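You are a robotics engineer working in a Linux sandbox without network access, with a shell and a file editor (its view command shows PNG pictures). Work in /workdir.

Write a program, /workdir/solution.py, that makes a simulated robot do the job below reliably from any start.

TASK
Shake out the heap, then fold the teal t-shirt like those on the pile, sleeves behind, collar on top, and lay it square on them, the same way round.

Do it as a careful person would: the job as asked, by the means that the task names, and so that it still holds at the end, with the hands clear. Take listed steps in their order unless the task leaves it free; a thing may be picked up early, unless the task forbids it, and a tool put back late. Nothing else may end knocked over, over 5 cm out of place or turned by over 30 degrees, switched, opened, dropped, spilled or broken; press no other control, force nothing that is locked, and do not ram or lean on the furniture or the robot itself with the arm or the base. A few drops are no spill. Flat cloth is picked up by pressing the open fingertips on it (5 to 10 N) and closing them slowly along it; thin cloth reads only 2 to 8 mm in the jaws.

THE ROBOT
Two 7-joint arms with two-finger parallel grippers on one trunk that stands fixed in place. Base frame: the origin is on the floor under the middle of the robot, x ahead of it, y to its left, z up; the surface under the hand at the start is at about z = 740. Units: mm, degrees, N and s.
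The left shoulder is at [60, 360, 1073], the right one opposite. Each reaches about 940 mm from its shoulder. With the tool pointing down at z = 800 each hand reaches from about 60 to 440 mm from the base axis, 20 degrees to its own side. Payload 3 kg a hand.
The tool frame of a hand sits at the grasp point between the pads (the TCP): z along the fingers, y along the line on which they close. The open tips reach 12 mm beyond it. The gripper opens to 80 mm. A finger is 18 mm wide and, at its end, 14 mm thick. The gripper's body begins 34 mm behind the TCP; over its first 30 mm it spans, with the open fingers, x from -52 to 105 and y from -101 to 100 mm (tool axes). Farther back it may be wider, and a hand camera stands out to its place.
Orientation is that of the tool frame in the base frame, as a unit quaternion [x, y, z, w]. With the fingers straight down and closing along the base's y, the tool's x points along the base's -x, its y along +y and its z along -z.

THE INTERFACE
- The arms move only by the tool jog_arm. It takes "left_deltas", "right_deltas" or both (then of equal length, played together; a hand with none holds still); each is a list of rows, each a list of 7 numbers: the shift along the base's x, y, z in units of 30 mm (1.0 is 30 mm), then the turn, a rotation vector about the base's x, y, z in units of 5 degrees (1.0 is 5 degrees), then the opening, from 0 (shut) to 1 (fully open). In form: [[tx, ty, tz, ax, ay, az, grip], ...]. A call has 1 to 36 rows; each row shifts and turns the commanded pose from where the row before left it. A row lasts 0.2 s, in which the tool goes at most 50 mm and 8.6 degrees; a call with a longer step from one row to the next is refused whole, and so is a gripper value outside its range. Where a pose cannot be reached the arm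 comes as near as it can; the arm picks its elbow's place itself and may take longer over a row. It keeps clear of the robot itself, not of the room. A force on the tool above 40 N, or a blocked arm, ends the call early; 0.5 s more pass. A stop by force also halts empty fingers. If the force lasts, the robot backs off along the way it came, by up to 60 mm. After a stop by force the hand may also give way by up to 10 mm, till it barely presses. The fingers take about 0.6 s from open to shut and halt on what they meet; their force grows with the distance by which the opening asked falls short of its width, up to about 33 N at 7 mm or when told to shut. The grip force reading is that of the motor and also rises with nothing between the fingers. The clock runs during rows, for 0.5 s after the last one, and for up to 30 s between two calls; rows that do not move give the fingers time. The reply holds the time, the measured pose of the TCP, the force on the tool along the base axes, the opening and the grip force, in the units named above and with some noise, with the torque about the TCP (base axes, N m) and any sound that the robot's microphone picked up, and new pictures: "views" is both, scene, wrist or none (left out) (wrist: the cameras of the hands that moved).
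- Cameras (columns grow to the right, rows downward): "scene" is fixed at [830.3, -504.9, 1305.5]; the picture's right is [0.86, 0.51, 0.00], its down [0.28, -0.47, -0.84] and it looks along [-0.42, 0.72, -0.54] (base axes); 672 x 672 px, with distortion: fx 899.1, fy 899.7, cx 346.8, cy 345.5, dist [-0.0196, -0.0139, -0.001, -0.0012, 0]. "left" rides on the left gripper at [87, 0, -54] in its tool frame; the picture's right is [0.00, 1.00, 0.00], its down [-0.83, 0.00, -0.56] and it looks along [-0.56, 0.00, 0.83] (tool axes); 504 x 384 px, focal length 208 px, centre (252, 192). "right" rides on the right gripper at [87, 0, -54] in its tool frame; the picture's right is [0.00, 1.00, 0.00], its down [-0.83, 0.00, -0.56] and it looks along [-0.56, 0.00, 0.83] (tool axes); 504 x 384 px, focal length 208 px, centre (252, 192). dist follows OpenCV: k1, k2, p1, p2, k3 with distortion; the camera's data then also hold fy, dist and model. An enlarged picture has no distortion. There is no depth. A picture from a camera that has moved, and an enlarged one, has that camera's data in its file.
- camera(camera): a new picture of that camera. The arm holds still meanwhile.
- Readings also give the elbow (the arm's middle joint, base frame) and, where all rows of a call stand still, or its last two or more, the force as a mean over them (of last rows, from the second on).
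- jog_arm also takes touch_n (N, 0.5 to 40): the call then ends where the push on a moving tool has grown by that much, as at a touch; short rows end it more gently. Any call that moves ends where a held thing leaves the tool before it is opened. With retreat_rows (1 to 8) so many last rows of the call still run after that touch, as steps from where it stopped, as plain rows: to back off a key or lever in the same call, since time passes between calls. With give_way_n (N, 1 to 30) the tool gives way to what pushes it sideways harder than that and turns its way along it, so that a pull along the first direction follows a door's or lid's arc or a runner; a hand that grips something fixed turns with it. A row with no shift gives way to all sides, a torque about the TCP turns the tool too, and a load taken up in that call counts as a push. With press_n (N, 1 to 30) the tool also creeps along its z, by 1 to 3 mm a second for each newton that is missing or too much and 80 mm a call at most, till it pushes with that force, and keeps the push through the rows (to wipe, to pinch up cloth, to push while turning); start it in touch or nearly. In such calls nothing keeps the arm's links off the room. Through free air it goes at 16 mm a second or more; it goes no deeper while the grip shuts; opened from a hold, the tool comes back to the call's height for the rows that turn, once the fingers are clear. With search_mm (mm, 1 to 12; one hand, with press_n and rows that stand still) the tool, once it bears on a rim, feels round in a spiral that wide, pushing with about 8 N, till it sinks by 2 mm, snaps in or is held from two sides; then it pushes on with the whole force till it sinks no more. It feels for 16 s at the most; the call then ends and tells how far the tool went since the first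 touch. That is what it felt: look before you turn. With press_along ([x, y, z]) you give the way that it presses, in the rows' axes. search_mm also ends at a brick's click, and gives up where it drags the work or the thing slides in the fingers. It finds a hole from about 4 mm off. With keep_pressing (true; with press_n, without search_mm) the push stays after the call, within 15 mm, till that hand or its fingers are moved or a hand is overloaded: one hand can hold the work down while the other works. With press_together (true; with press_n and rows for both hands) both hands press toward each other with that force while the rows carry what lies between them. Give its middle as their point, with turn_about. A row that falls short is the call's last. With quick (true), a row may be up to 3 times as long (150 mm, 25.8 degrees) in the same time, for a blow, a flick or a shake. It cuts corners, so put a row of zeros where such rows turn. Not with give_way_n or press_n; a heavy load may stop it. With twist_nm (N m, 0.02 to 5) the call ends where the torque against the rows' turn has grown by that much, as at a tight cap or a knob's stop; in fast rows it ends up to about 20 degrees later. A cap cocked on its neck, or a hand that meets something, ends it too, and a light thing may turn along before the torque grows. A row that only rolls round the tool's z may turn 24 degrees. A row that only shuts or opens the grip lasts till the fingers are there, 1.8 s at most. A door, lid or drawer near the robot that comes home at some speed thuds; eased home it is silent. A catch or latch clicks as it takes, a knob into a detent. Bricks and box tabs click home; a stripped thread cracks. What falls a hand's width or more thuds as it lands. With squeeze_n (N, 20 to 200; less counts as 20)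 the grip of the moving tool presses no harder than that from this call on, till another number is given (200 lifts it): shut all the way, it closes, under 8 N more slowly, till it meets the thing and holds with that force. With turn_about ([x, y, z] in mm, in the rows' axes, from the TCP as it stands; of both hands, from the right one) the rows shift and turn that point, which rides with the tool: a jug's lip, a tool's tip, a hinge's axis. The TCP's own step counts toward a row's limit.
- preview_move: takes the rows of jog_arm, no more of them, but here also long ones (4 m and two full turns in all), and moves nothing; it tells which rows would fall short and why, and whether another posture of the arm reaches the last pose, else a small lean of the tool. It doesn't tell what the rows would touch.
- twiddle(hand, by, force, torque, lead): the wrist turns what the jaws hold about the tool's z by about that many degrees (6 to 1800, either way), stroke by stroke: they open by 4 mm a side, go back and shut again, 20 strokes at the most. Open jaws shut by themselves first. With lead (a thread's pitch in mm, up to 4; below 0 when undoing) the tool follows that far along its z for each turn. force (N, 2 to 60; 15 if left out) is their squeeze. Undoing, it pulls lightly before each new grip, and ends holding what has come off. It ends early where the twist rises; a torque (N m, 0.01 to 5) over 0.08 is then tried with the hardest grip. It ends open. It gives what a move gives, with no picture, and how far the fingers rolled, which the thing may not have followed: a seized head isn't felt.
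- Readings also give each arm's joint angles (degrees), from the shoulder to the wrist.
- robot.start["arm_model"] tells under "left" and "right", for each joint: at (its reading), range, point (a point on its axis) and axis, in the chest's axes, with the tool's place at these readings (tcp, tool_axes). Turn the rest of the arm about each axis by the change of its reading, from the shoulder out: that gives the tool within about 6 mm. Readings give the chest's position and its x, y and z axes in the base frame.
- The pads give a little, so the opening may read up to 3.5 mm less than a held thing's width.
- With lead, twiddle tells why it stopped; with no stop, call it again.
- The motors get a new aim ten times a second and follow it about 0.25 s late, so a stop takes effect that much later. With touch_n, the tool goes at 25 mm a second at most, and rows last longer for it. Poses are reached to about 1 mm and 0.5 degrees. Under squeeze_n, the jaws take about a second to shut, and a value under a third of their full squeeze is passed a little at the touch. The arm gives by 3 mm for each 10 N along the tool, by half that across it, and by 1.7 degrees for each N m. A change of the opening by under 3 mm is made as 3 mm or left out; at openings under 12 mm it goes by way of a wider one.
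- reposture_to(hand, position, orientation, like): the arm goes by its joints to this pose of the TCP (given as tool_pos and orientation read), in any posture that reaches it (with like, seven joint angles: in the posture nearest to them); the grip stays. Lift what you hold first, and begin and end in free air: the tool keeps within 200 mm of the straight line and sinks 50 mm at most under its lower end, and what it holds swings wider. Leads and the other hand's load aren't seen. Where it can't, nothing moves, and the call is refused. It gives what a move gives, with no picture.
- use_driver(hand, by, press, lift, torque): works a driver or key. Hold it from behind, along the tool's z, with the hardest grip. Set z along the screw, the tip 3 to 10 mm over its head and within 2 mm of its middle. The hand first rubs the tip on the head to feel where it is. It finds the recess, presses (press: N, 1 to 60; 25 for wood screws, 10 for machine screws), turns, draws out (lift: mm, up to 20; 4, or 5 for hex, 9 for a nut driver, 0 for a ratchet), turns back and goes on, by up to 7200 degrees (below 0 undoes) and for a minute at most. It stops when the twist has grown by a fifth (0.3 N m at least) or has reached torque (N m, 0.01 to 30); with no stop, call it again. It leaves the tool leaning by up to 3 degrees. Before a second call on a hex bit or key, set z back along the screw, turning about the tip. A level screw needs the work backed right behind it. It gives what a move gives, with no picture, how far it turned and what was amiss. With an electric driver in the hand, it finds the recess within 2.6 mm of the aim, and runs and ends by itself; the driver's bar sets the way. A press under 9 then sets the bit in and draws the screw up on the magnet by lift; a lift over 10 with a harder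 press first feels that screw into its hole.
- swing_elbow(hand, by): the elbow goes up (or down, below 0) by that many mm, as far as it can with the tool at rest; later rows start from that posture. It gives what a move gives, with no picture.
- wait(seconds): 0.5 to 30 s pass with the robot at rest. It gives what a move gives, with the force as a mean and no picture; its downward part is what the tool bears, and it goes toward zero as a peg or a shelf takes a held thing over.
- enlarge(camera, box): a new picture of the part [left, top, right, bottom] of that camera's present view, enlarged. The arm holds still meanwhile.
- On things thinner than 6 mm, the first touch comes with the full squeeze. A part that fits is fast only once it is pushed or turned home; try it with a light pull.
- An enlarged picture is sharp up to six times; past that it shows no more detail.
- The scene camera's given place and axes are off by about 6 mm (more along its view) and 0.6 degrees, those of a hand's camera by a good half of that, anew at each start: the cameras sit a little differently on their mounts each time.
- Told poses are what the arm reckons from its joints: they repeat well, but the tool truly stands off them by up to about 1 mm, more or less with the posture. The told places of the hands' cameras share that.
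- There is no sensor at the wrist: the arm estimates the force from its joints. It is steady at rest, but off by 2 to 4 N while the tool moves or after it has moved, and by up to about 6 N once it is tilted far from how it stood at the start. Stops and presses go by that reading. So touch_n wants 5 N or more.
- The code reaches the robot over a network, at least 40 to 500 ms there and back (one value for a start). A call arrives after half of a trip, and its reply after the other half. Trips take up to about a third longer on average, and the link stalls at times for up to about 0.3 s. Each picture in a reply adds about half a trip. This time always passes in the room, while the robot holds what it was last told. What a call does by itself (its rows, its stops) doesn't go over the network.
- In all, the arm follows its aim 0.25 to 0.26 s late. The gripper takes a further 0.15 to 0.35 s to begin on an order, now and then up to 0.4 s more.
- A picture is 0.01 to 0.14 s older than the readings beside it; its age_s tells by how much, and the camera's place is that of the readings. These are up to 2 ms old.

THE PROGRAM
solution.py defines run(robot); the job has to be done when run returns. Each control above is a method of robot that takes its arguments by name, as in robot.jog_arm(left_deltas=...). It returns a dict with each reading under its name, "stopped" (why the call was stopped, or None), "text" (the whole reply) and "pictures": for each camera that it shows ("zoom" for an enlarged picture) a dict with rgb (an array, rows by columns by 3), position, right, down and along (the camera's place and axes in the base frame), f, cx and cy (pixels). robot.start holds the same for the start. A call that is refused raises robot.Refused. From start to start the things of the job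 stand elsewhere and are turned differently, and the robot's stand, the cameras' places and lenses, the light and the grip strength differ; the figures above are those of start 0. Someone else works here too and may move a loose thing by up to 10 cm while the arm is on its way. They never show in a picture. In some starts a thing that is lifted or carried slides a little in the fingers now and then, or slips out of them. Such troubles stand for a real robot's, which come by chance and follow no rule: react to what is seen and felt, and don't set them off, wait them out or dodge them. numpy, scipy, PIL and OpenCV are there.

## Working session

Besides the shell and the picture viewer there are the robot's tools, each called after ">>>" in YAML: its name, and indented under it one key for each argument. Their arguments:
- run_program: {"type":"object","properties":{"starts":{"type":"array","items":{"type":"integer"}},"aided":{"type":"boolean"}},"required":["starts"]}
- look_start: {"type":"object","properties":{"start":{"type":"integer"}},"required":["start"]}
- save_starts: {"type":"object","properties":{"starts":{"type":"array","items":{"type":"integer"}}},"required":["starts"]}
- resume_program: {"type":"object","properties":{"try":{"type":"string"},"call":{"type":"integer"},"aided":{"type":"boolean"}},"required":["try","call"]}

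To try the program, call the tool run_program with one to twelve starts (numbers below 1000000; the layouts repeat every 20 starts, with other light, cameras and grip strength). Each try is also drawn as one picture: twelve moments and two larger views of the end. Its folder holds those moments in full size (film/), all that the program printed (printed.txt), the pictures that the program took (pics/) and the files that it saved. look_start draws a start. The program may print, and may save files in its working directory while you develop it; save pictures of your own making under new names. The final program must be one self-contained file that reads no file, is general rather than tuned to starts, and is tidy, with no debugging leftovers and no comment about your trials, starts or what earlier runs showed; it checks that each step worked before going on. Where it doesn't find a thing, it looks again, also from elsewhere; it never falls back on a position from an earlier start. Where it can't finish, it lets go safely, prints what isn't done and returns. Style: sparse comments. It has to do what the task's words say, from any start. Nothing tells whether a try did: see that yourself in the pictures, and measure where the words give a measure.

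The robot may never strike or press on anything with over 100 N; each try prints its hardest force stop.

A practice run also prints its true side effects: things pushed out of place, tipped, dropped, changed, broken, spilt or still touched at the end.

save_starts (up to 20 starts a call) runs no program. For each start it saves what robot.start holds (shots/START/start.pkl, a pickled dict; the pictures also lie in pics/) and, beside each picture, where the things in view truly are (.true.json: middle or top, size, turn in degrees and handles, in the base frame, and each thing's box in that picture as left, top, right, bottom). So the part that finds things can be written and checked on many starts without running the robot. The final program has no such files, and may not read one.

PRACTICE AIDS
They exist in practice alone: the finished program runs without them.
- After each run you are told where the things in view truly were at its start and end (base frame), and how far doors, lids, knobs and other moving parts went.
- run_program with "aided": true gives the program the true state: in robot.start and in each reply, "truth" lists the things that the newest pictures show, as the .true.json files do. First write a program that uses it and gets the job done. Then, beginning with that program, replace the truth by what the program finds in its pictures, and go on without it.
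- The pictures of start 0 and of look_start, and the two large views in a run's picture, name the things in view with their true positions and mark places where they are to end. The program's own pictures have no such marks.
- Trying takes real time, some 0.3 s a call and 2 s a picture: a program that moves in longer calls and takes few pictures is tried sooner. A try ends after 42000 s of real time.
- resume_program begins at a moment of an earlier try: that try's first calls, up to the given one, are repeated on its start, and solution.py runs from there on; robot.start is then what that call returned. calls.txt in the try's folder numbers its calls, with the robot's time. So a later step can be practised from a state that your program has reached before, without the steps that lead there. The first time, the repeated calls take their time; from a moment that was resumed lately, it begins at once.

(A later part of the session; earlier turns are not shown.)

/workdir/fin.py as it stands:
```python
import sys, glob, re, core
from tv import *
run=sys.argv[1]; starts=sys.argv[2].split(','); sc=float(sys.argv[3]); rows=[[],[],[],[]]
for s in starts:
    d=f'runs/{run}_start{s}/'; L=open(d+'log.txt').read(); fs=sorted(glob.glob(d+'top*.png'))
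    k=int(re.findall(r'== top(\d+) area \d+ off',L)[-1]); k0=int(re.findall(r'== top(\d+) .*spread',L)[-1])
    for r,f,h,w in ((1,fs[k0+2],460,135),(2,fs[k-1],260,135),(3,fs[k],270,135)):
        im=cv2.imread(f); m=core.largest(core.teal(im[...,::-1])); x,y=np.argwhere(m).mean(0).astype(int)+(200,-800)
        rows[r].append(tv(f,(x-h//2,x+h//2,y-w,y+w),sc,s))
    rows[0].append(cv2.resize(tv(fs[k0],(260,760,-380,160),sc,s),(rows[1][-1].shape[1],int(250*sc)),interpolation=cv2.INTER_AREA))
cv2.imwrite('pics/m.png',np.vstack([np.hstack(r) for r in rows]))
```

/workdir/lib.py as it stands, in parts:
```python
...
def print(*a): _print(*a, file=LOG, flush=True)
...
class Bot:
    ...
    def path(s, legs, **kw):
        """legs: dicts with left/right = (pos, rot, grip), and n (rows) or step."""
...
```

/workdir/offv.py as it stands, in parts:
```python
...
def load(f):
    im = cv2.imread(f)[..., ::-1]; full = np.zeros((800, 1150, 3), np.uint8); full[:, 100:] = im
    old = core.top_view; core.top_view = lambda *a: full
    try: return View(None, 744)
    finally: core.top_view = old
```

```bash
cd /workdir && for s in 71 79; do echo "-- $s"; grep -h '^==' runs/032_start$s/log.txt | cut -c1-130; done
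```

```text
-- 71
== pile 452.1 -551.8 dir 24.0 size 189.2 229.1 top 795.3 ([454.0, -549.0, 779.0], 23.0)
== top00 area 29 fit inf o=-220,0 up=0 fold 90 -280 False False
== slid to 476 -589 dir 26 (aim 470 -588 24) [([478.0, -587.0, 779.0], 25.0)]
== hang [437. -11.]
== top01 area 53 fit inf o=-220,0 up=0 fold 90 -280 False False
== hang [429.  63.]
== top02 area 79 fit 0.060 o=324,-334 up=79 fold 8 20 False False
== hang [519. -22.]
== top03 area 102 fit 0.025 o=249,-298 up=42 fold 46 100 False True
== top04 area 108 fit 0.041 o=668,-102 up=-175 fold -93 -313 True True
== top05 area 146 fit 0.027 o=734,-112 up=179 fold 90 -280 spread
== front True
== hang [455. -40.]
== top06 area 112 fit 0.023 o=650,-73 up=-173 fold -98 -315 True True
== top07 area 140 fit 0.042 o=727,-118 up=-179 fold 90 -280 spread
== front False
== top08 area 111 fit 0.039 o=730,-118 up=178 fold 179 -94
== top09 area 85 202.6 429.1
== top10 area 41 195.8 223.3
== slid to 450 -382 dir 7 (aim 465 -372 8) [([452.0, -380.0, 779.0], 6.0)]
== top11 area 41 195.7 223.3
== swing 5.4 sides 108 -97 w 7.9 7.5 [   9.   -5. -221.]
== swing 4.2 sides 106 -97 w 7.9 7.5 [   8.   -9. -220.]
== top12 area 45 off -1 -0 turn -1 201.9 237.6 edges -8 -6 7 6 stick 2
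== front True
== neat True
== slid to 489 -549 dir 30 (aim 452 -552 24) [([492.0, -545.0, 779.0], 30.0)]
== The shirt lies folded on the pile.
-- 79
== pile 465.5 -567.6 dir 0.1 size 188.5 227.1 top 790.6 ([466.0, -568.0, 779.0], -1.0)
== top00 area 21 fit inf o=-220,0 up=0 fold 90 -280 False False
== hang [383.  14.]
== top01 area 94 fit 0.156 o=226,30 up=-34 fold 129 107 False False
== hang [482. -25.]
== top02 area 61 fit 0.302 o=328,87 up=-88 fold -179 0 False False
== hang [493.  48.]
== top03 area 91 fit 0.043 o=234,-12 up=-39 fold 132 120 False True
== top04 area 108 fit 0.056 o=685,-146 up=178 fold -90 -325 True True
== top05 area 141 fit 0.029 o=735,-110 up=-179 fold 90 -280 spread
== front True
== hang [458.  -5.]
== top06 area 68 fit 0.212 o=130,-177 up=33 fold 55 183 False False
== hang [502. -14.]
== top07 area 95 fit 0.031 o=220,-20 up=-36 fold 132 114 False True
== top08 area 108 fit 0.049 o=681,-146 up=178 fold -89 -319 True True
== top09 area 140 fit 0.032 o=735,-114 up=-179 fold 90 -280 spread
== front False
== top10 area 109 fit 0.024 o=736,-112 up=178 fold -179 -90
== top11 area 78 181.1 431.3
== top12 area 38 182.6 220.2
== slid to 453 -378 dir 13 (aim 465 -372 8) [([452.0, -378.0, 779.0], 12.0)]
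== top13 area 38 182.5 220.0
== TROUBLE the shirt does not hang where it should
== top14 area 35 180.7 210.6
== swing -0.4 sides 117 -118 w 6.1 7.8 [ 16.  -3. -26.]
== top15 area 39 off -18 14 turn 11 161.2 274.8 edges -50 -4 -5 31 stick 27
== neat False
== TROUBLE the shirt does not lie neatly on the pile
== top16 area 52 fit inf o=-220,0 up=0 fold 90 -280 False False
== top17 area 40 fit inf o=-220,0 up=0 fold 90 -280 False False
== slid to 474 -574 dir 15 (aim 470 -572 13) [([475.0, -574.0, 779.0], 13.0)]
== hang [436.   8.]
== top18 area 83 fit 0.068 o=482,57 up=-116 fold -155 -115 False False
== hang [481. -18.]
== top19 area 80 fit 0.057 o=481,11 up=-125 fold -144 -133 False False
== hang [479. -73.]
== top20 area 60 fit 0.277 o=321,-379 up=85 fold 0 0 False False
== hang [471. -64.]
== top21 area 89 fit 0.026 o=481,27 up=-116 fold -153 -126 False False
== hang [460. -63.]
== top22 area 83 fit 0.066 o=451,41 up=-114 fold -155 -117 False False
== hang [468. -33.]
== top23 area 89 fit 0.021 o=219,36 up=-60 fold 152 125 False False
== hang [472. -86.]
== limit
== Not done: the shirt is not folded and on the pile.
```

View /workdir/pics/m.png

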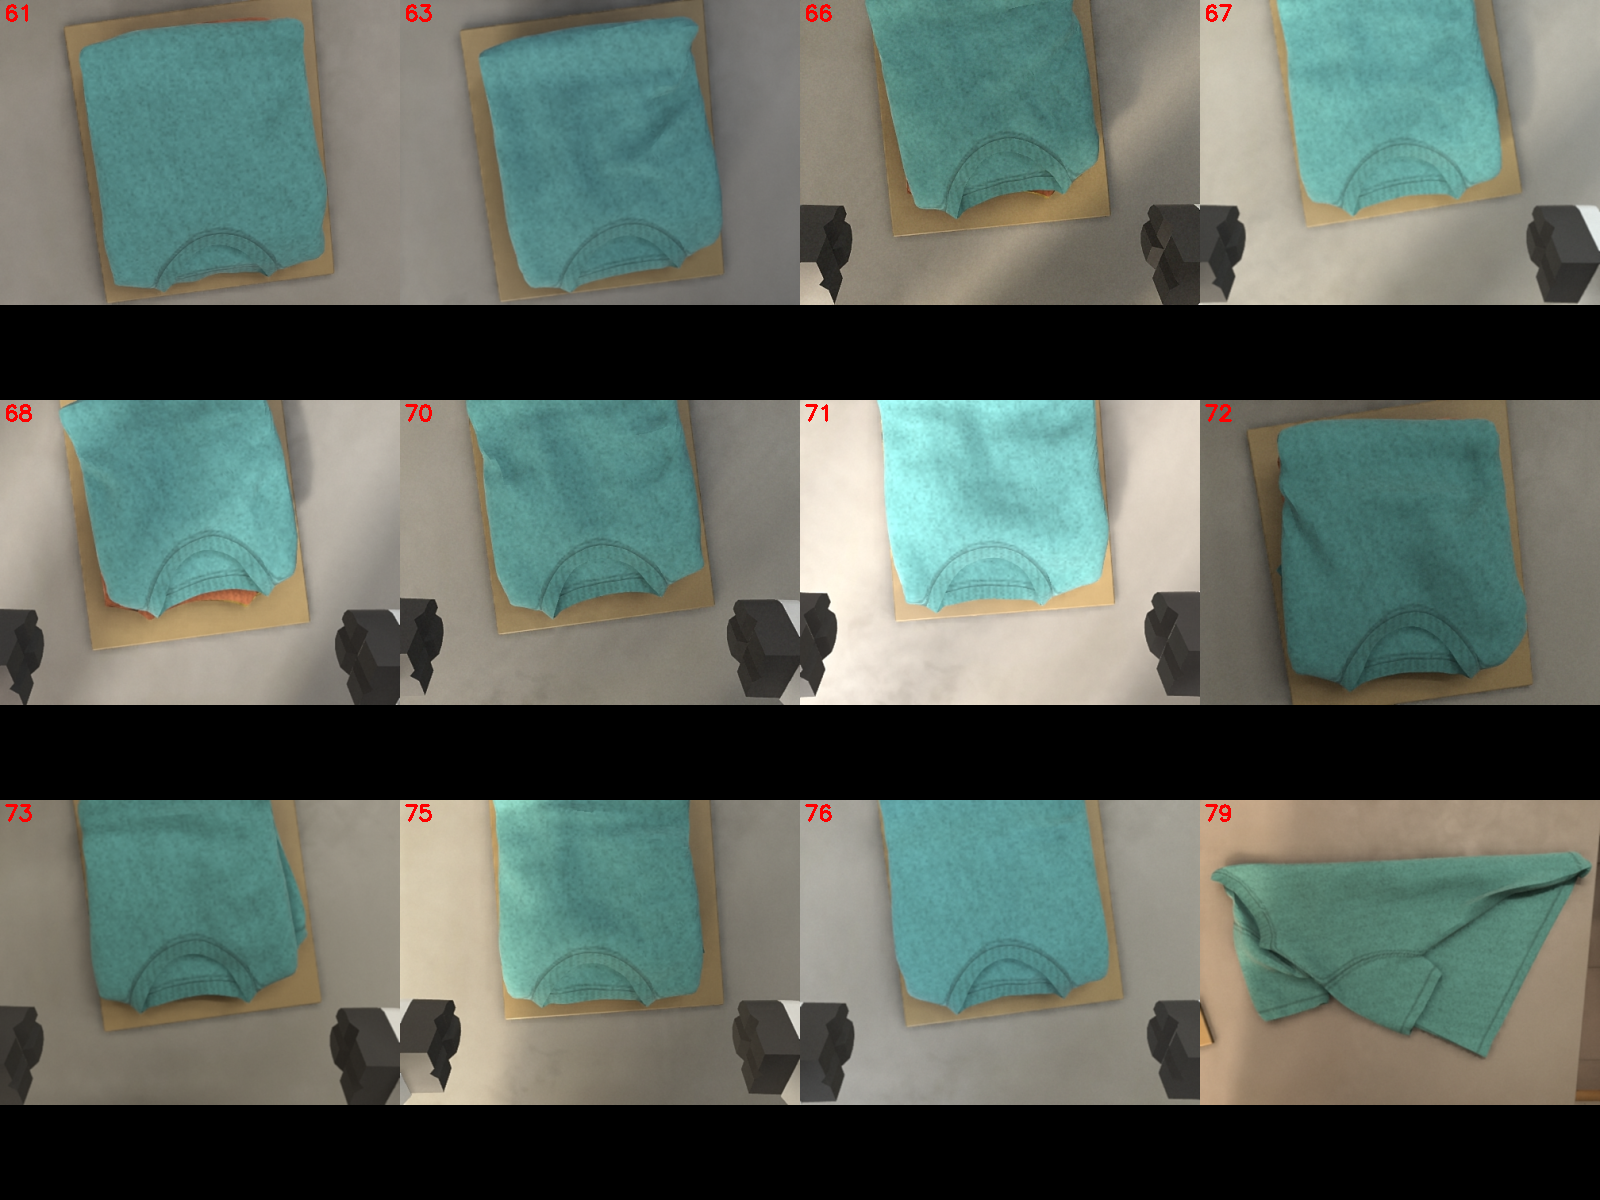

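```bash
cd /workdir && cat sheet.py tv.py
```

```text
import sys, glob
from tv import *
run=sys.argv[1]; starts=sys.argv[2].split(','); n=int(sys.argv[3]); sc=float(sys.argv[4]); ims=[]
for s in starts:
    fs=sorted(glob.glob(f'runs/{run}_start{s}/top*.png'))[:n]
    for k in range(n):
        ims.append(tv(fs[k],(240,800,-420,160),sc,f'{s}:{k}') if k<len(fs) else np.zeros_like(ims[0]))
grid(ims,n)
import sys, cv2, numpy as np, os
def tv(f, box=(240, 800, -400, 200), s=1.0, label=None):
    im = cv2.imread(f) if isinstance(f, str) else f
    if im is None: return np.zeros((int((box[1]-box[0])*s), int((box[3]-box[2])*s), 3), np.uint8)
    x0, x1, y0, y1 = box
    im = cv2.resize(im[x0-200:x1-200, y0+800:y1+800], None, fx=s, fy=s, interpolation=cv2.INTER_CUBIC if s > 1 else cv2.INTER_AREA)
    for x in range(-(-x0//100)*100, x1, 100):
        cv2.putText(im, str(x), (0, int((x-x0)*s)+4), 0, 0.35, (0,255,255), 1)
        for y in range(-(-y0//100)*100, y1, 100):
            cv2.drawMarker(im, (int((y-y0)*s), int((x-x0)*s)), (0,255,255), cv2.MARKER_CROSS, 5, 1)
    for y in range(-(-y0//100)*100, y1, 100): cv2.putText(im, str(y), (int((y-y0)*s)-12, im.shape[0]-3), 0, 0.35, (0,255,255), 1)
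    if label or isinstance(f, str): cv2.putText(im, label or f.replace('runs/','').replace('_start','_')[:-4][-28:], (30, 12), 0, 0.45, (0,0,255), 1)
    return im
def grid(ims, cols, out='/workdir/pics/m.png'):
    ims = list(ims)
    while len(ims) % cols: ims.append(np.zeros_like(ims[0]))
    cv2.imwrite(out, np.vstack([np.hstack(ims[i:i+cols]) for i in range(0, len(ims), cols)]))
if __name__ == '__main__':
    a = sys.argv[1:]; box = (240, 800, -400, 200)
    if ',' in a[0]: box = tuple(map(int, a.pop(0).split(',')))
    cols, s = int(a[0]), float(a[1])
    grid([tv(f, box, s) for f in a[2:]], min(cols, len(a) - 2))
```

```bash
cd /workdir && python3 tv.py 240,760,-520,160 5 0.47 runs/032_start79/top0[0-3].png runs/032_start79/top06.png runs/032_start79/top1[3-9].png runs/032_start79/top2*.png runs/032_start71/top0[1-3].png runs/032_start70/top01.png; grep -n 'stack\|put_down\|fetch\|TROUBLE' runs/032_start79/log.txt | cut -c1-190
```

```text
251:228 attempt.stack jog_ t=587(2) |530 15 980 F2 w59.0 q14,116 |528 -245 980 F1 w59.6 q3,128
252:229 stack.pinch jog_ t=589(1) |530 -44 884 F1 w52.0 q16,115 |528 -184 884 F2 w52.2 q6,131
253:230 stack.pinch jog_ t=591(5) |530 -45 773 F1 w52.0 q17,112 |529 -185 773 F1 w52.2 q2,130
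254:231 stack.pinch jog_ t=593(17) |527 -49 760 F3 w52.0 q17,111 |527 -186 760 F2 w52.2 q2,130
255:232 stack.pinch jog_ t=595(19) |527 -49 760 F8 w51.7 q17,111 |527 -186 758 F7 w51.8 q2,130
256:233 stack.pinch jog_ t=597(24) |505 -50 762 F8 w8.6 q18,116 |504 -186 760 F8 w8.8 q3,134
257:234 attempt.stack jog_ t=599(28) |428 -41 935 F3 w7.9 q22,135 |427 -185 936 F2 w7.7 q8,156
258:235 attempt.stack jog_ t=602(21) |429 -42 1031 F2 w7.9 q22,130 |428 -186 1031 F1 w7.7 q7,150
259:== TROUBLE the shirt does not hang where it should
260:236 attempt.put_down jog_ t=605(30) |439 -40 840 F2 w7.9 q21,134 |438 -184 840 F1 w7.7 q10,154
261:237 attempt.put_down jog_ t=606(12) |441 -40 840 F1 w39.8 q21,134 |439 -185 840 F0 w39.7 q10,154
262:238 put_down.rise jog_ t=608(8) |440 -40 841 F2 w39.8 q21,134 |439 -184 970 F1 w39.7 q8,153
263:239 put_down.rise jog_ t=609(7) |440 -40 970 F1 w39.8 q24,132 |440 -184 970 F1 w39.7 q8,153
270:245 attempt.stack jog_ t=619(2) |520 28 980 F0 w58.9 q20,122 |555 -229 980 F1 w61.7 q11,122
271:246 stack.pinch jog_ t=621(2) |528 -32 884 F2 w51.8 q17,118 |547 -169 884 F2 w51.7 q13,126
272:247 stack.pinch jog_ t=623(5) |528 -31 774 F1 w51.8 q18,116 |547 -170 773 F1 w51.7 q10,125
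273:248 stack.pinch jog_ t=625(15) |526 -35 760 F4 w51.7 q18,115 |545 -172 758 F8 w51.4 q10,125
274:249 stack.pinch jog_ t=627(15) |526 -35 760 F7 w51.7 q17,115 |545 -172 758 F8 w51.4 q10,125
275:250 stack.pinch jog_ t=629(20) |503 -40 758 F7 w6.7 q19,118 |523 -175 758 F7 w8.4 q10,130
276:251 attempt.stack jog_ t=632(30) |428 -42 936 F3 w6.1 q21,136 |446 -185 936 F2 w7.8 q19,152
277:252 attempt.stack jog_ t=634(24) |428 -44 1030 F2 w6.1 q21,132 |448 -186 1030 F1 w7.8 q17,146
279:253 attempt.stack jog_ t=638(40) |596 -271 1046 F1 w6.1 q13,61 |629 -411 1045 F1 w7.8 q-1,124
280:254 attempt.stack jog_ t=640(26) |509 -291 956 F2 w6.1 q11,80 |540 -432 956 F1 w7.8 q-2,144
281:255 attempt.stack jog_ t=644(39) |362 -326 826 F1 w6.1 q18,89 |396 -466 824 F1 w7.8 q-6,160
282:256 attempt.stack jog_ t=646(18) |337 -330 934 F2 w48.2 q21,91 |369 -472 935 F1 w47.8 q-5,163
283:257 attempt.stack jog_ t=648(3) |416 -81 1014 F2 w48.2 q28,130 |369 -472 935 F2 w47.8 q-5,163
291:== TROUBLE the shirt does not lie neatly on the pile
292:263 attempt.put_down jog_ t=657(1) |561 301 1080 F0 w80.0 q9,126 |494 -378 1077 F1 w80.0 q-7,113
300:270 fetch.pinch jog_ t=668(3) |560 300 1080 F1 w80.0 q9,126 |532 -206 880 F2 w40.0 q4,136
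301:271 fetch.pinch jog_ t=670(4) |560 300 1080 F1 w80.0 q9,126 |532 -206 769 F1 w40.0 q-1,134
302:272 fetch.pinch jog_ t=672(13) |560 300 1080 F1 w80.0 q9,126 |532 -207 757 F2 w40.0 q-2,133
303:273 fetch.pinch jog_ t=674(14) |560 300 1080 F1 w80.0 q9,126 |533 -207 755 F8 w40.1 q-1,133
304:274 fetch.pinch jog_ t=681(49) |560 300 1080 F1 w80.0 q9,126 |533 -204 756 F8 w5.0 q-1,133
305:275 fetch.rise jog_ t=684(20) |560 300 1080 F2 w80.0 q9,126 |532 -203 1102 F2 w5.0 q4,123
306:276 fetch.put_down jog_ t=687(17) |560 300 1080 F2 w80.0 q9,126 |440 -112 840 F0 w5.0 q10,143
307:277 fetch.put_down jog_ t=688(8) |560 300 1080 F2 w80.0 q9,126 |440 -112 840 F0 w40.0 q10,143
308:278 put_down.rise jog_ t=690(1) |560 299 1080 F1 w80.0 q9,126 |440 -113 970 F1 w40.0 q12,140
```

View /workdir/pics/m.png

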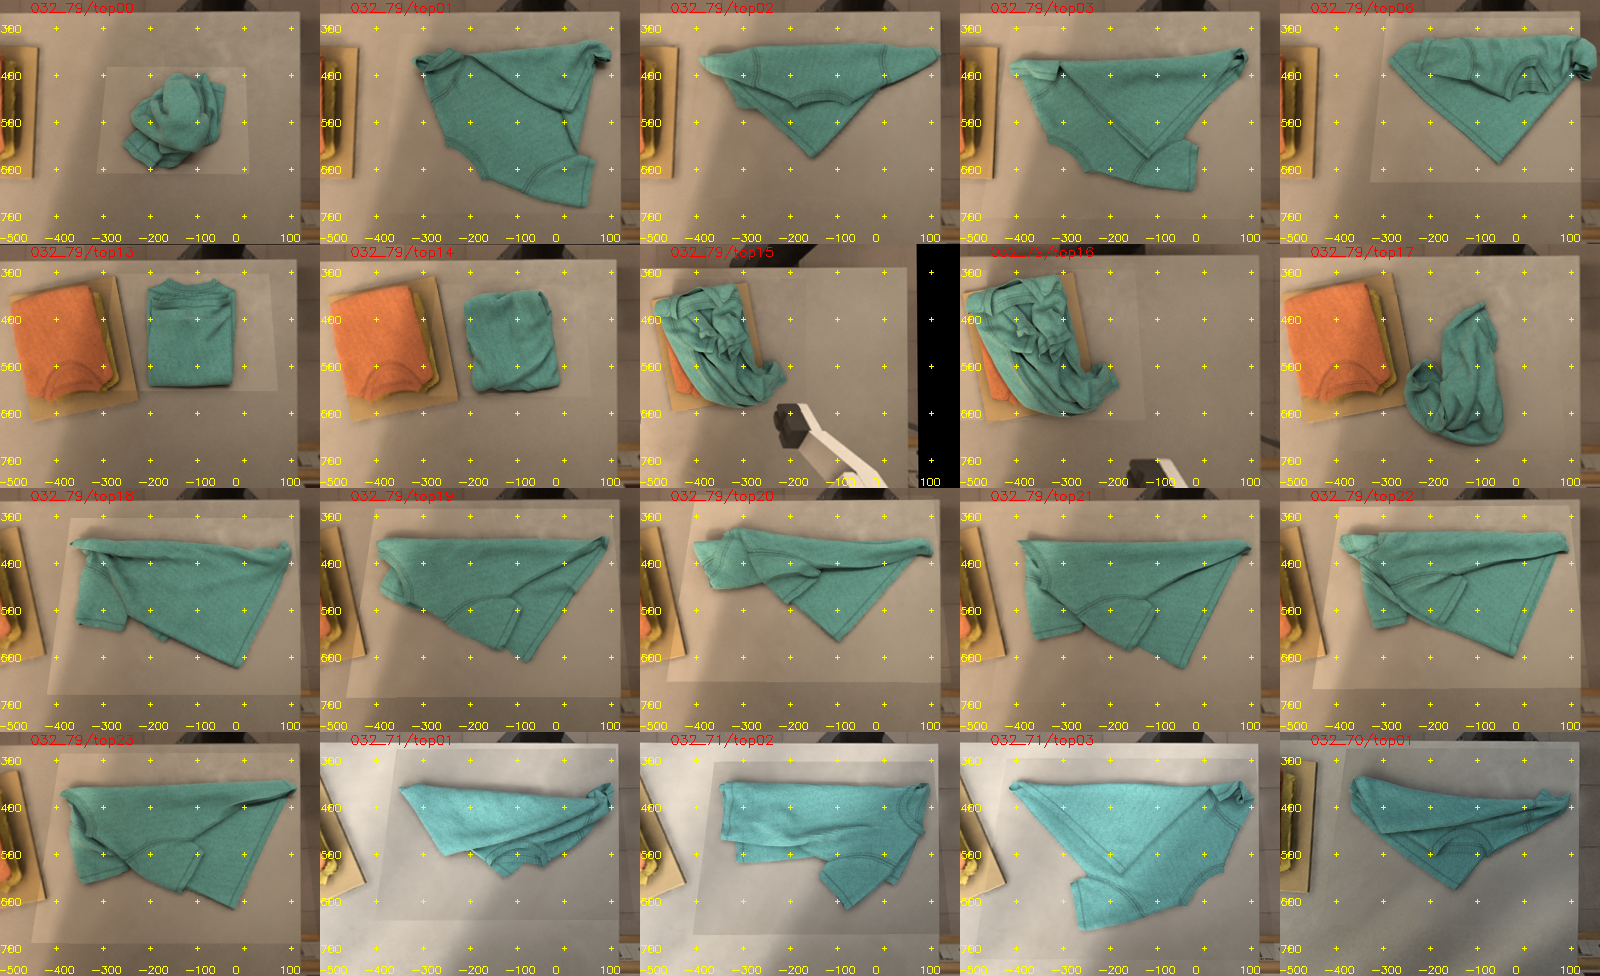

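```bash
cd /workdir && python3 fin.py 032 73,72,68,61,66 1.2 && cp pics/m.png pics/m2.png && grep -n 'jog_arm' runs/032_start79/calls.txt | sed -n 1,2p; ls runs/032_start79/pics | grep -E '^2(3[3-7]|5[0-4])' ; python3 - <<'E'
import cv2, numpy as np, glob
ims=[]
for d in ('runs/032_start79','runs/032_start73','runs/032_start72'):
    ls=sorted(glob.glob(d+'/pics/*_left.png'))
    f=[x for x in ls if '235_' in x][0] if '79' in d else ls[-1]
    ims.append(np.vstack([cv2.imread(f),cv2.imread(f.replace('left','right'))]))
cv2.imwrite('pics/m.png',np.hstack(ims))
E
```

```text
1:1 3.0 s jog_arm
3:3 4.4 s jog_armTraceback (most recent call last):
  File "<stdin>", line 5, in <module>
IndexError: list index out of range
```

View /workdir/pics/m.png

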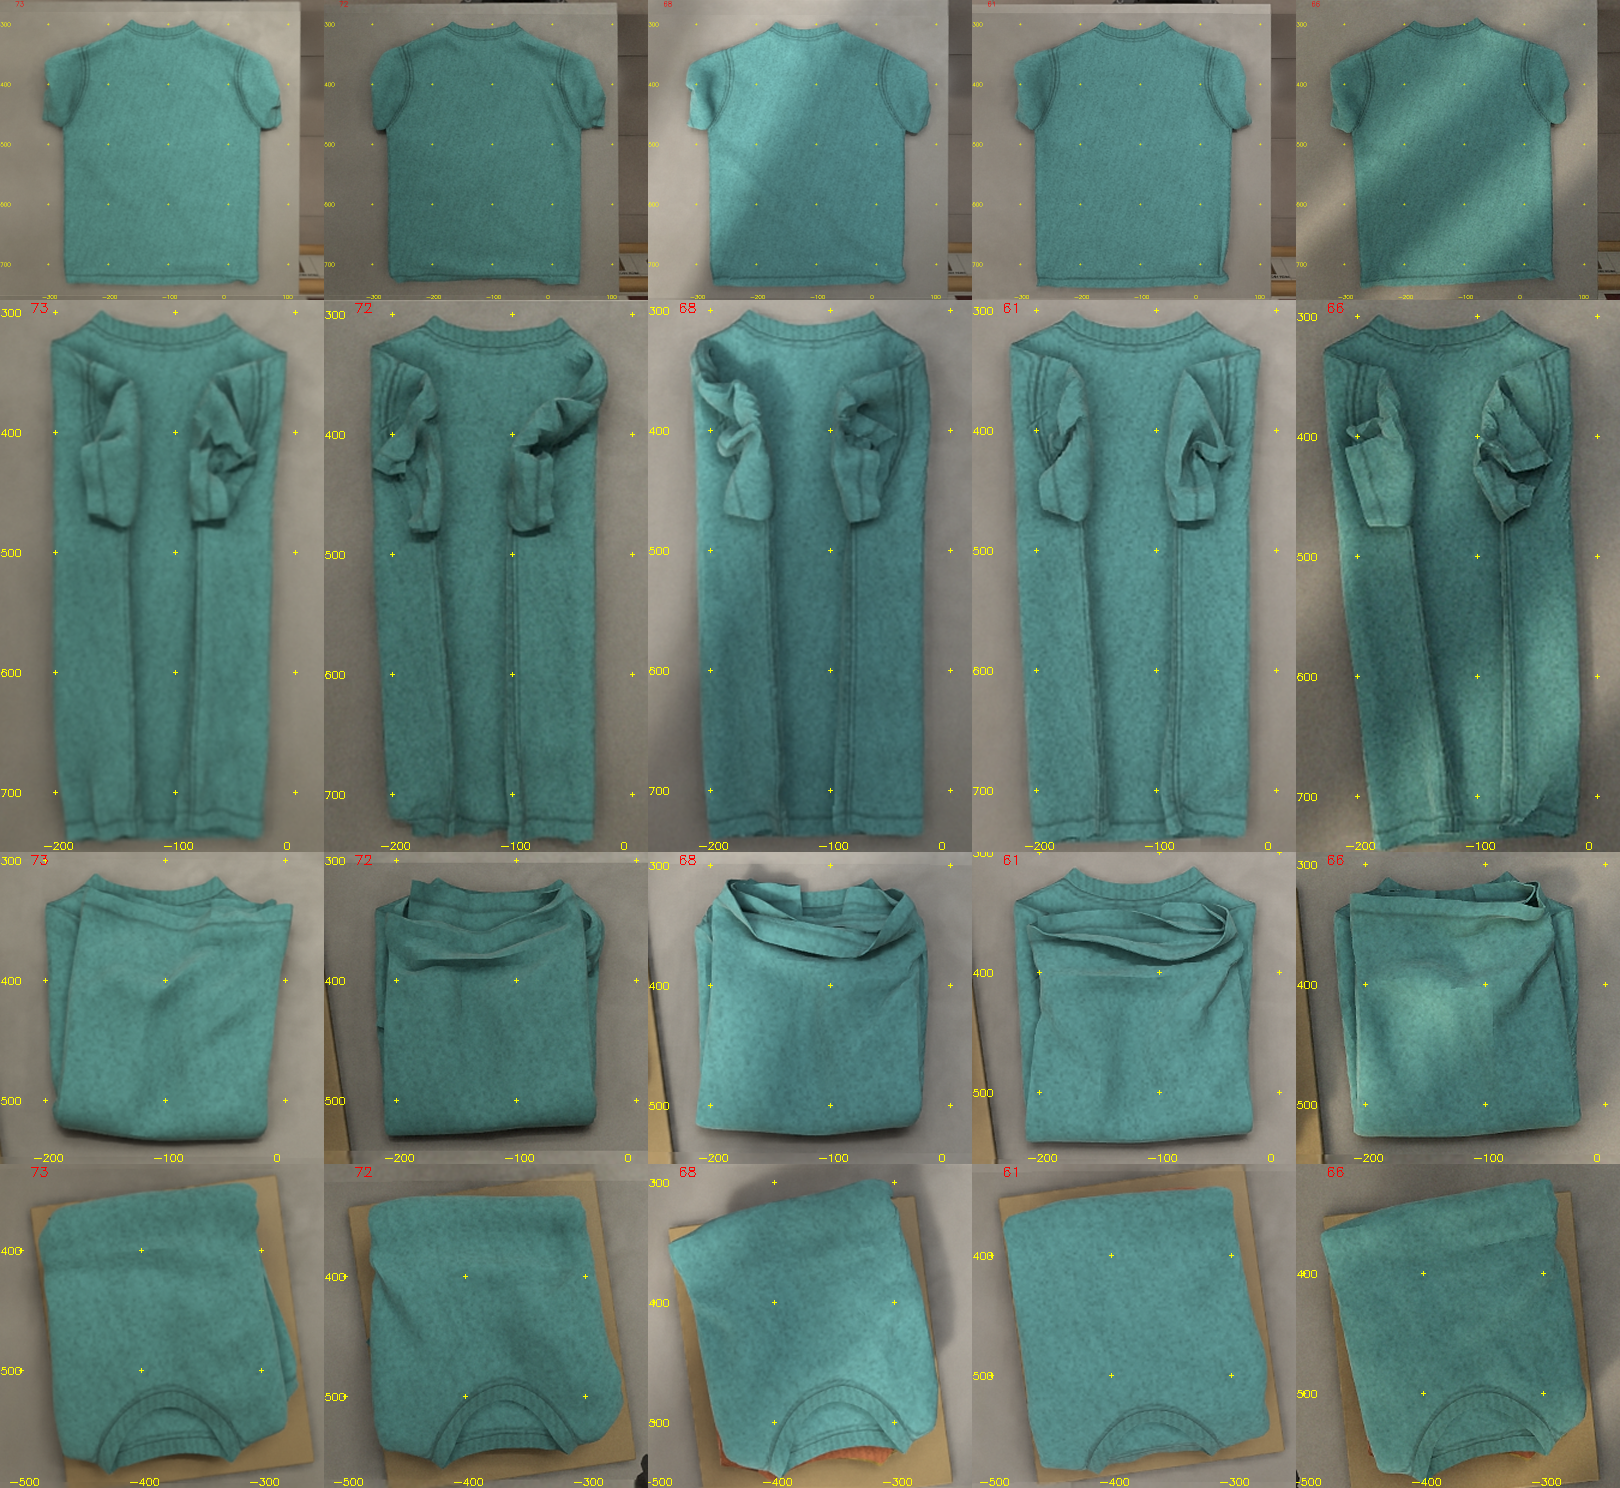

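View /workdir/pics/m2.png

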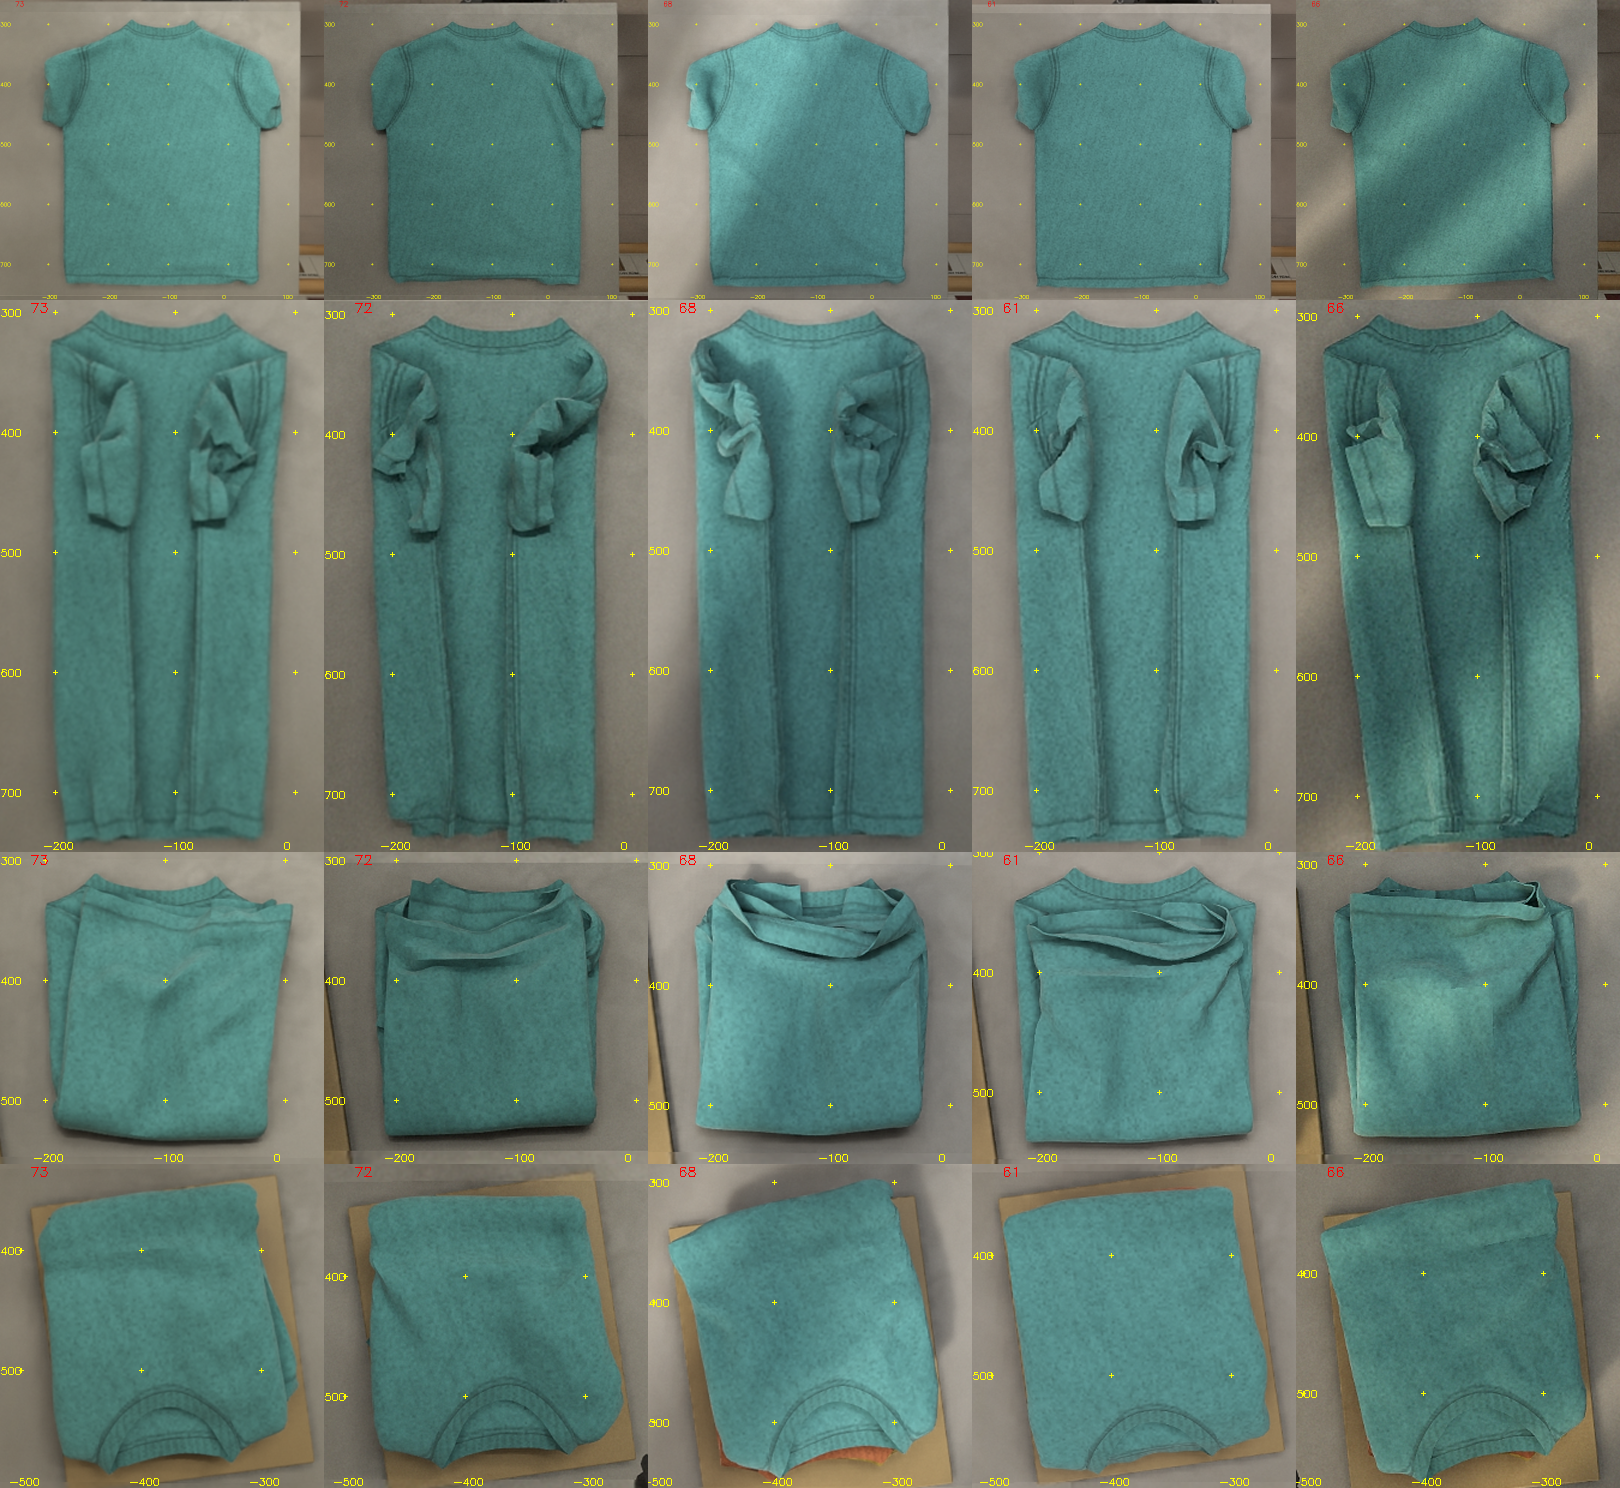

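```bash
cd /workdir && for s in 73 72 68; do echo $s; grep 'fold_length' runs/032_start$s/log.txt | cut -c1-200; done; ls runs/032_start79/pics | grep left | tr '\n' ' '; sed -n 230,237p runs/032_start79/calls.txt; ls runs/032_start73/film
```

```text
73
88 attempt.fold_length jog_ t=214(3) |680 26 955 F2 w50.1 q16,93 |679 -254 956 F4 w50.1 q10,110
89 fold_length.pinch jog_ t=215(2) |724 -41 881 F1 w50.1 q14,70 |727 -184 881 F2 w50.1 q10,96
90 fold_length.pinch jog_ t=217(5) |726 -43 764 F2 w50.1 q14,66 |726 -185 762 F2 w50.1 q10,94
91 fold_length.pinch jog_ t=219(19) |726 -45 758 F6 w50.1 q14,64 |726 -184 756 F6 w50.1 q10,93
92 fold_length.pinch jog_ t=221(24) |704 -45 758 F5 w4.2 q14,73 |704 -183 756 F7 w7.3 q11,99
93 fold_length.carry_over jog_ t=226(68) |376 -37 780 F1 w4.2 q8,143 |374 -179 780 F1 w7.3 q21,148
94 fold_length.let_go jog_ t=230(42) |346 -37 830 F3 w28.3 q48,141 |345 -178 832 F1 w28.3 q22,162
95 attempt.fold_length jog_ t=232(17) |435 73 961 F2 w28.3 q60,138 |431 -288 962 F2 w28.3 q10,150
72
95 attempt.fold_length jog_ t=236(3) |678 22 955 F2 w49.2 q31,94 |670 -260 955 F2 w49.9 q23,112
96 fold_length.pinch jog_ t=237(2) |726 -48 881 F1 w49.2 q26,68 |710 -190 881 F2 w49.9 q21,101
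97 fold_length.pinch jog_ t=239(7) |727 -49 764 F2 w49.2 q23,64 |710 -190 764 F1 w49.9 q19,98
98 fold_length.pinch jog_ t=241(22) |726 -49 758 F6 w49.2 q23,63 |711 -189 756 F6 w49.9 q18,97
99 fold_length.pinch jog_ t=243(27) |705 -50 758 F7 w4.6 q23,72 |689 -188 756 F7 w6.7 q18,103
100 fold_length.carry_over jog_ t=248(67) |380 -54 780 F3 w4.6 q6,139 |381 -196 780 F1 w6.4 q30,149
101 fold_length.let_go jog_ t=250(30) |350 -54 831 F1 w27.6 q52,138 |352 -198 830 F3 w28.3 q27,162
102 attempt.fold_length jog_ t=252(11) |433 55 961 F2 w27.6 q93,138 |438 -308 960 F3 w28.3 q15,148
68
88 attempt.fold_length jog_ t=204(3) |676 26 954 F1 w49.8 q16,94 |679 -257 955 F3 w50.1 q10,109
89 fold_length.pinch jog_ t=206(2) |723 -44 880 F0 w49.8 q14,71 |725 -187 881 F2 w50.1 q10,97
90 fold_length.pinch jog_ t=208(5) |723 -45 764 F4 w49.8 q13,66 |725 -186 764 F2 w50.1 q10,94
91 fold_length.pinch jog_ t=210(16) |724 -47 758 F5 w49.8 q13,65 |725 -184 757 F5 w50.1 q10,93
92 fold_length.pinch jog_ t=212(27) |702 -48 757 F8 w4.2 q13,73 |703 -183 757 F7 w7.8 q11,99
93 fold_length.carry_over jog_ t=216(62) |377 -45 779 F3 w3.9 q8,142 |378 -188 781 F1 w7.5 q22,149
94 fold_length.let_go jog_ t=224(90) |348 -45 830 F1 w27.9 q47,140 |348 -188 831 F2 w28.5 q23,162
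95 attempt.fold_length jog_ t=226(3) |433 65 960 F4 w27.9 q65,138 |434 -297 961 F2 w28.5 q10,149
000_left.json 000_left.png 019_left.json 019_left.png 030_left.json 030_left.png 032_left.json 032_left.png 051_left.json 051_left.png 060_left.json 060_left.png 061_left.json 061_left.png 080_left.json 080_left.png 089_left.json 089_left.png 091_left.json 091_left.png 107_left.json 107_left.png 123_left.json 123_left.png 141_left.json 141_left.png 149_left.json 149_left.png 150_left.json 150_left.png 167_left.json 167_left.png 174_left.json 174_left.png 176_left.json 176_left.png 190_left.json 190_left.png 205_left.json 205_left.png 220_left.json 220_left.png 232_left.json 232_left.png 245_left.json 245_left.png 273_left.json 273_left.png 279_left.json 279_left.png 291_left.json 291_left.png 297_left.json 297_left.png 330_left.json 330_left.png 347_left.json 347_left.png 348_left.json 348_left.png 365_left.json 365_left.png 373_left.json 373_left.png 374_left.json 374_left.png 391_left.json 391_left.png 399_left.json 399_left.png 400_left.json 400_left.png 415_left.json 415_left.png 422_left.json 422_left.png 423_left.json 423_left.png 439_left.json 439_left.png 446_left.json 446_left.png 447_left.json 447_left.png 463_left.json 463_left.png 472_left.json 472_left.png 473_left.json 473_left.png 487_left.json 487_left.png 495_left.json 495_left.png 496_left.json 496_left.png 230 590.6 s jog_arm
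231 592.6 s jog_arm
232 594.7 s jog_arm
233 596.7 s jog_arm
234 599.4 s jog_arm
235 601.8 s jog_arm
236 605.0 s jog_arm
237 606.5 s jog_arm
00_0s.png
01_22s.png
02_44s.png
03_63s.png
04_86s.png
05_110s.png
06_135s.png
07_170s.png
08_210s.png
09_248s.png
10_295s.png
11_337s.png
```

```bash
cd /workdir && python3 - <<'E'
import cv2, numpy as np, glob, json
ims=[]
for d in ('runs/032_start79','runs/032_start73'):
    for f in sorted(glob.glob(d+'/pics/*_left.png')):
        p=json.load(open(f[:-4]+'.json'))['position']
        r=f.replace('left','right')
        import os
        if os.path.exists(r) and 1040<p[2]<1090 and p[0]<480 and len(ims)<3:
            print(f,p); ims.append(np.vstack([cv2.imread(f),cv2.imread(r)]))
cv2.imwrite('pics/m.png',np.hstack(ims))
E
```

```text
runs/032_start79/pics/000_left.png [393.5, 246.8, 1081.5]
runs/032_start79/pics/150_left.png [397.1, 92.7, 1080.7]
runs/032_start79/pics/279_left.png [429.5, 55.1, 1060.4]
```

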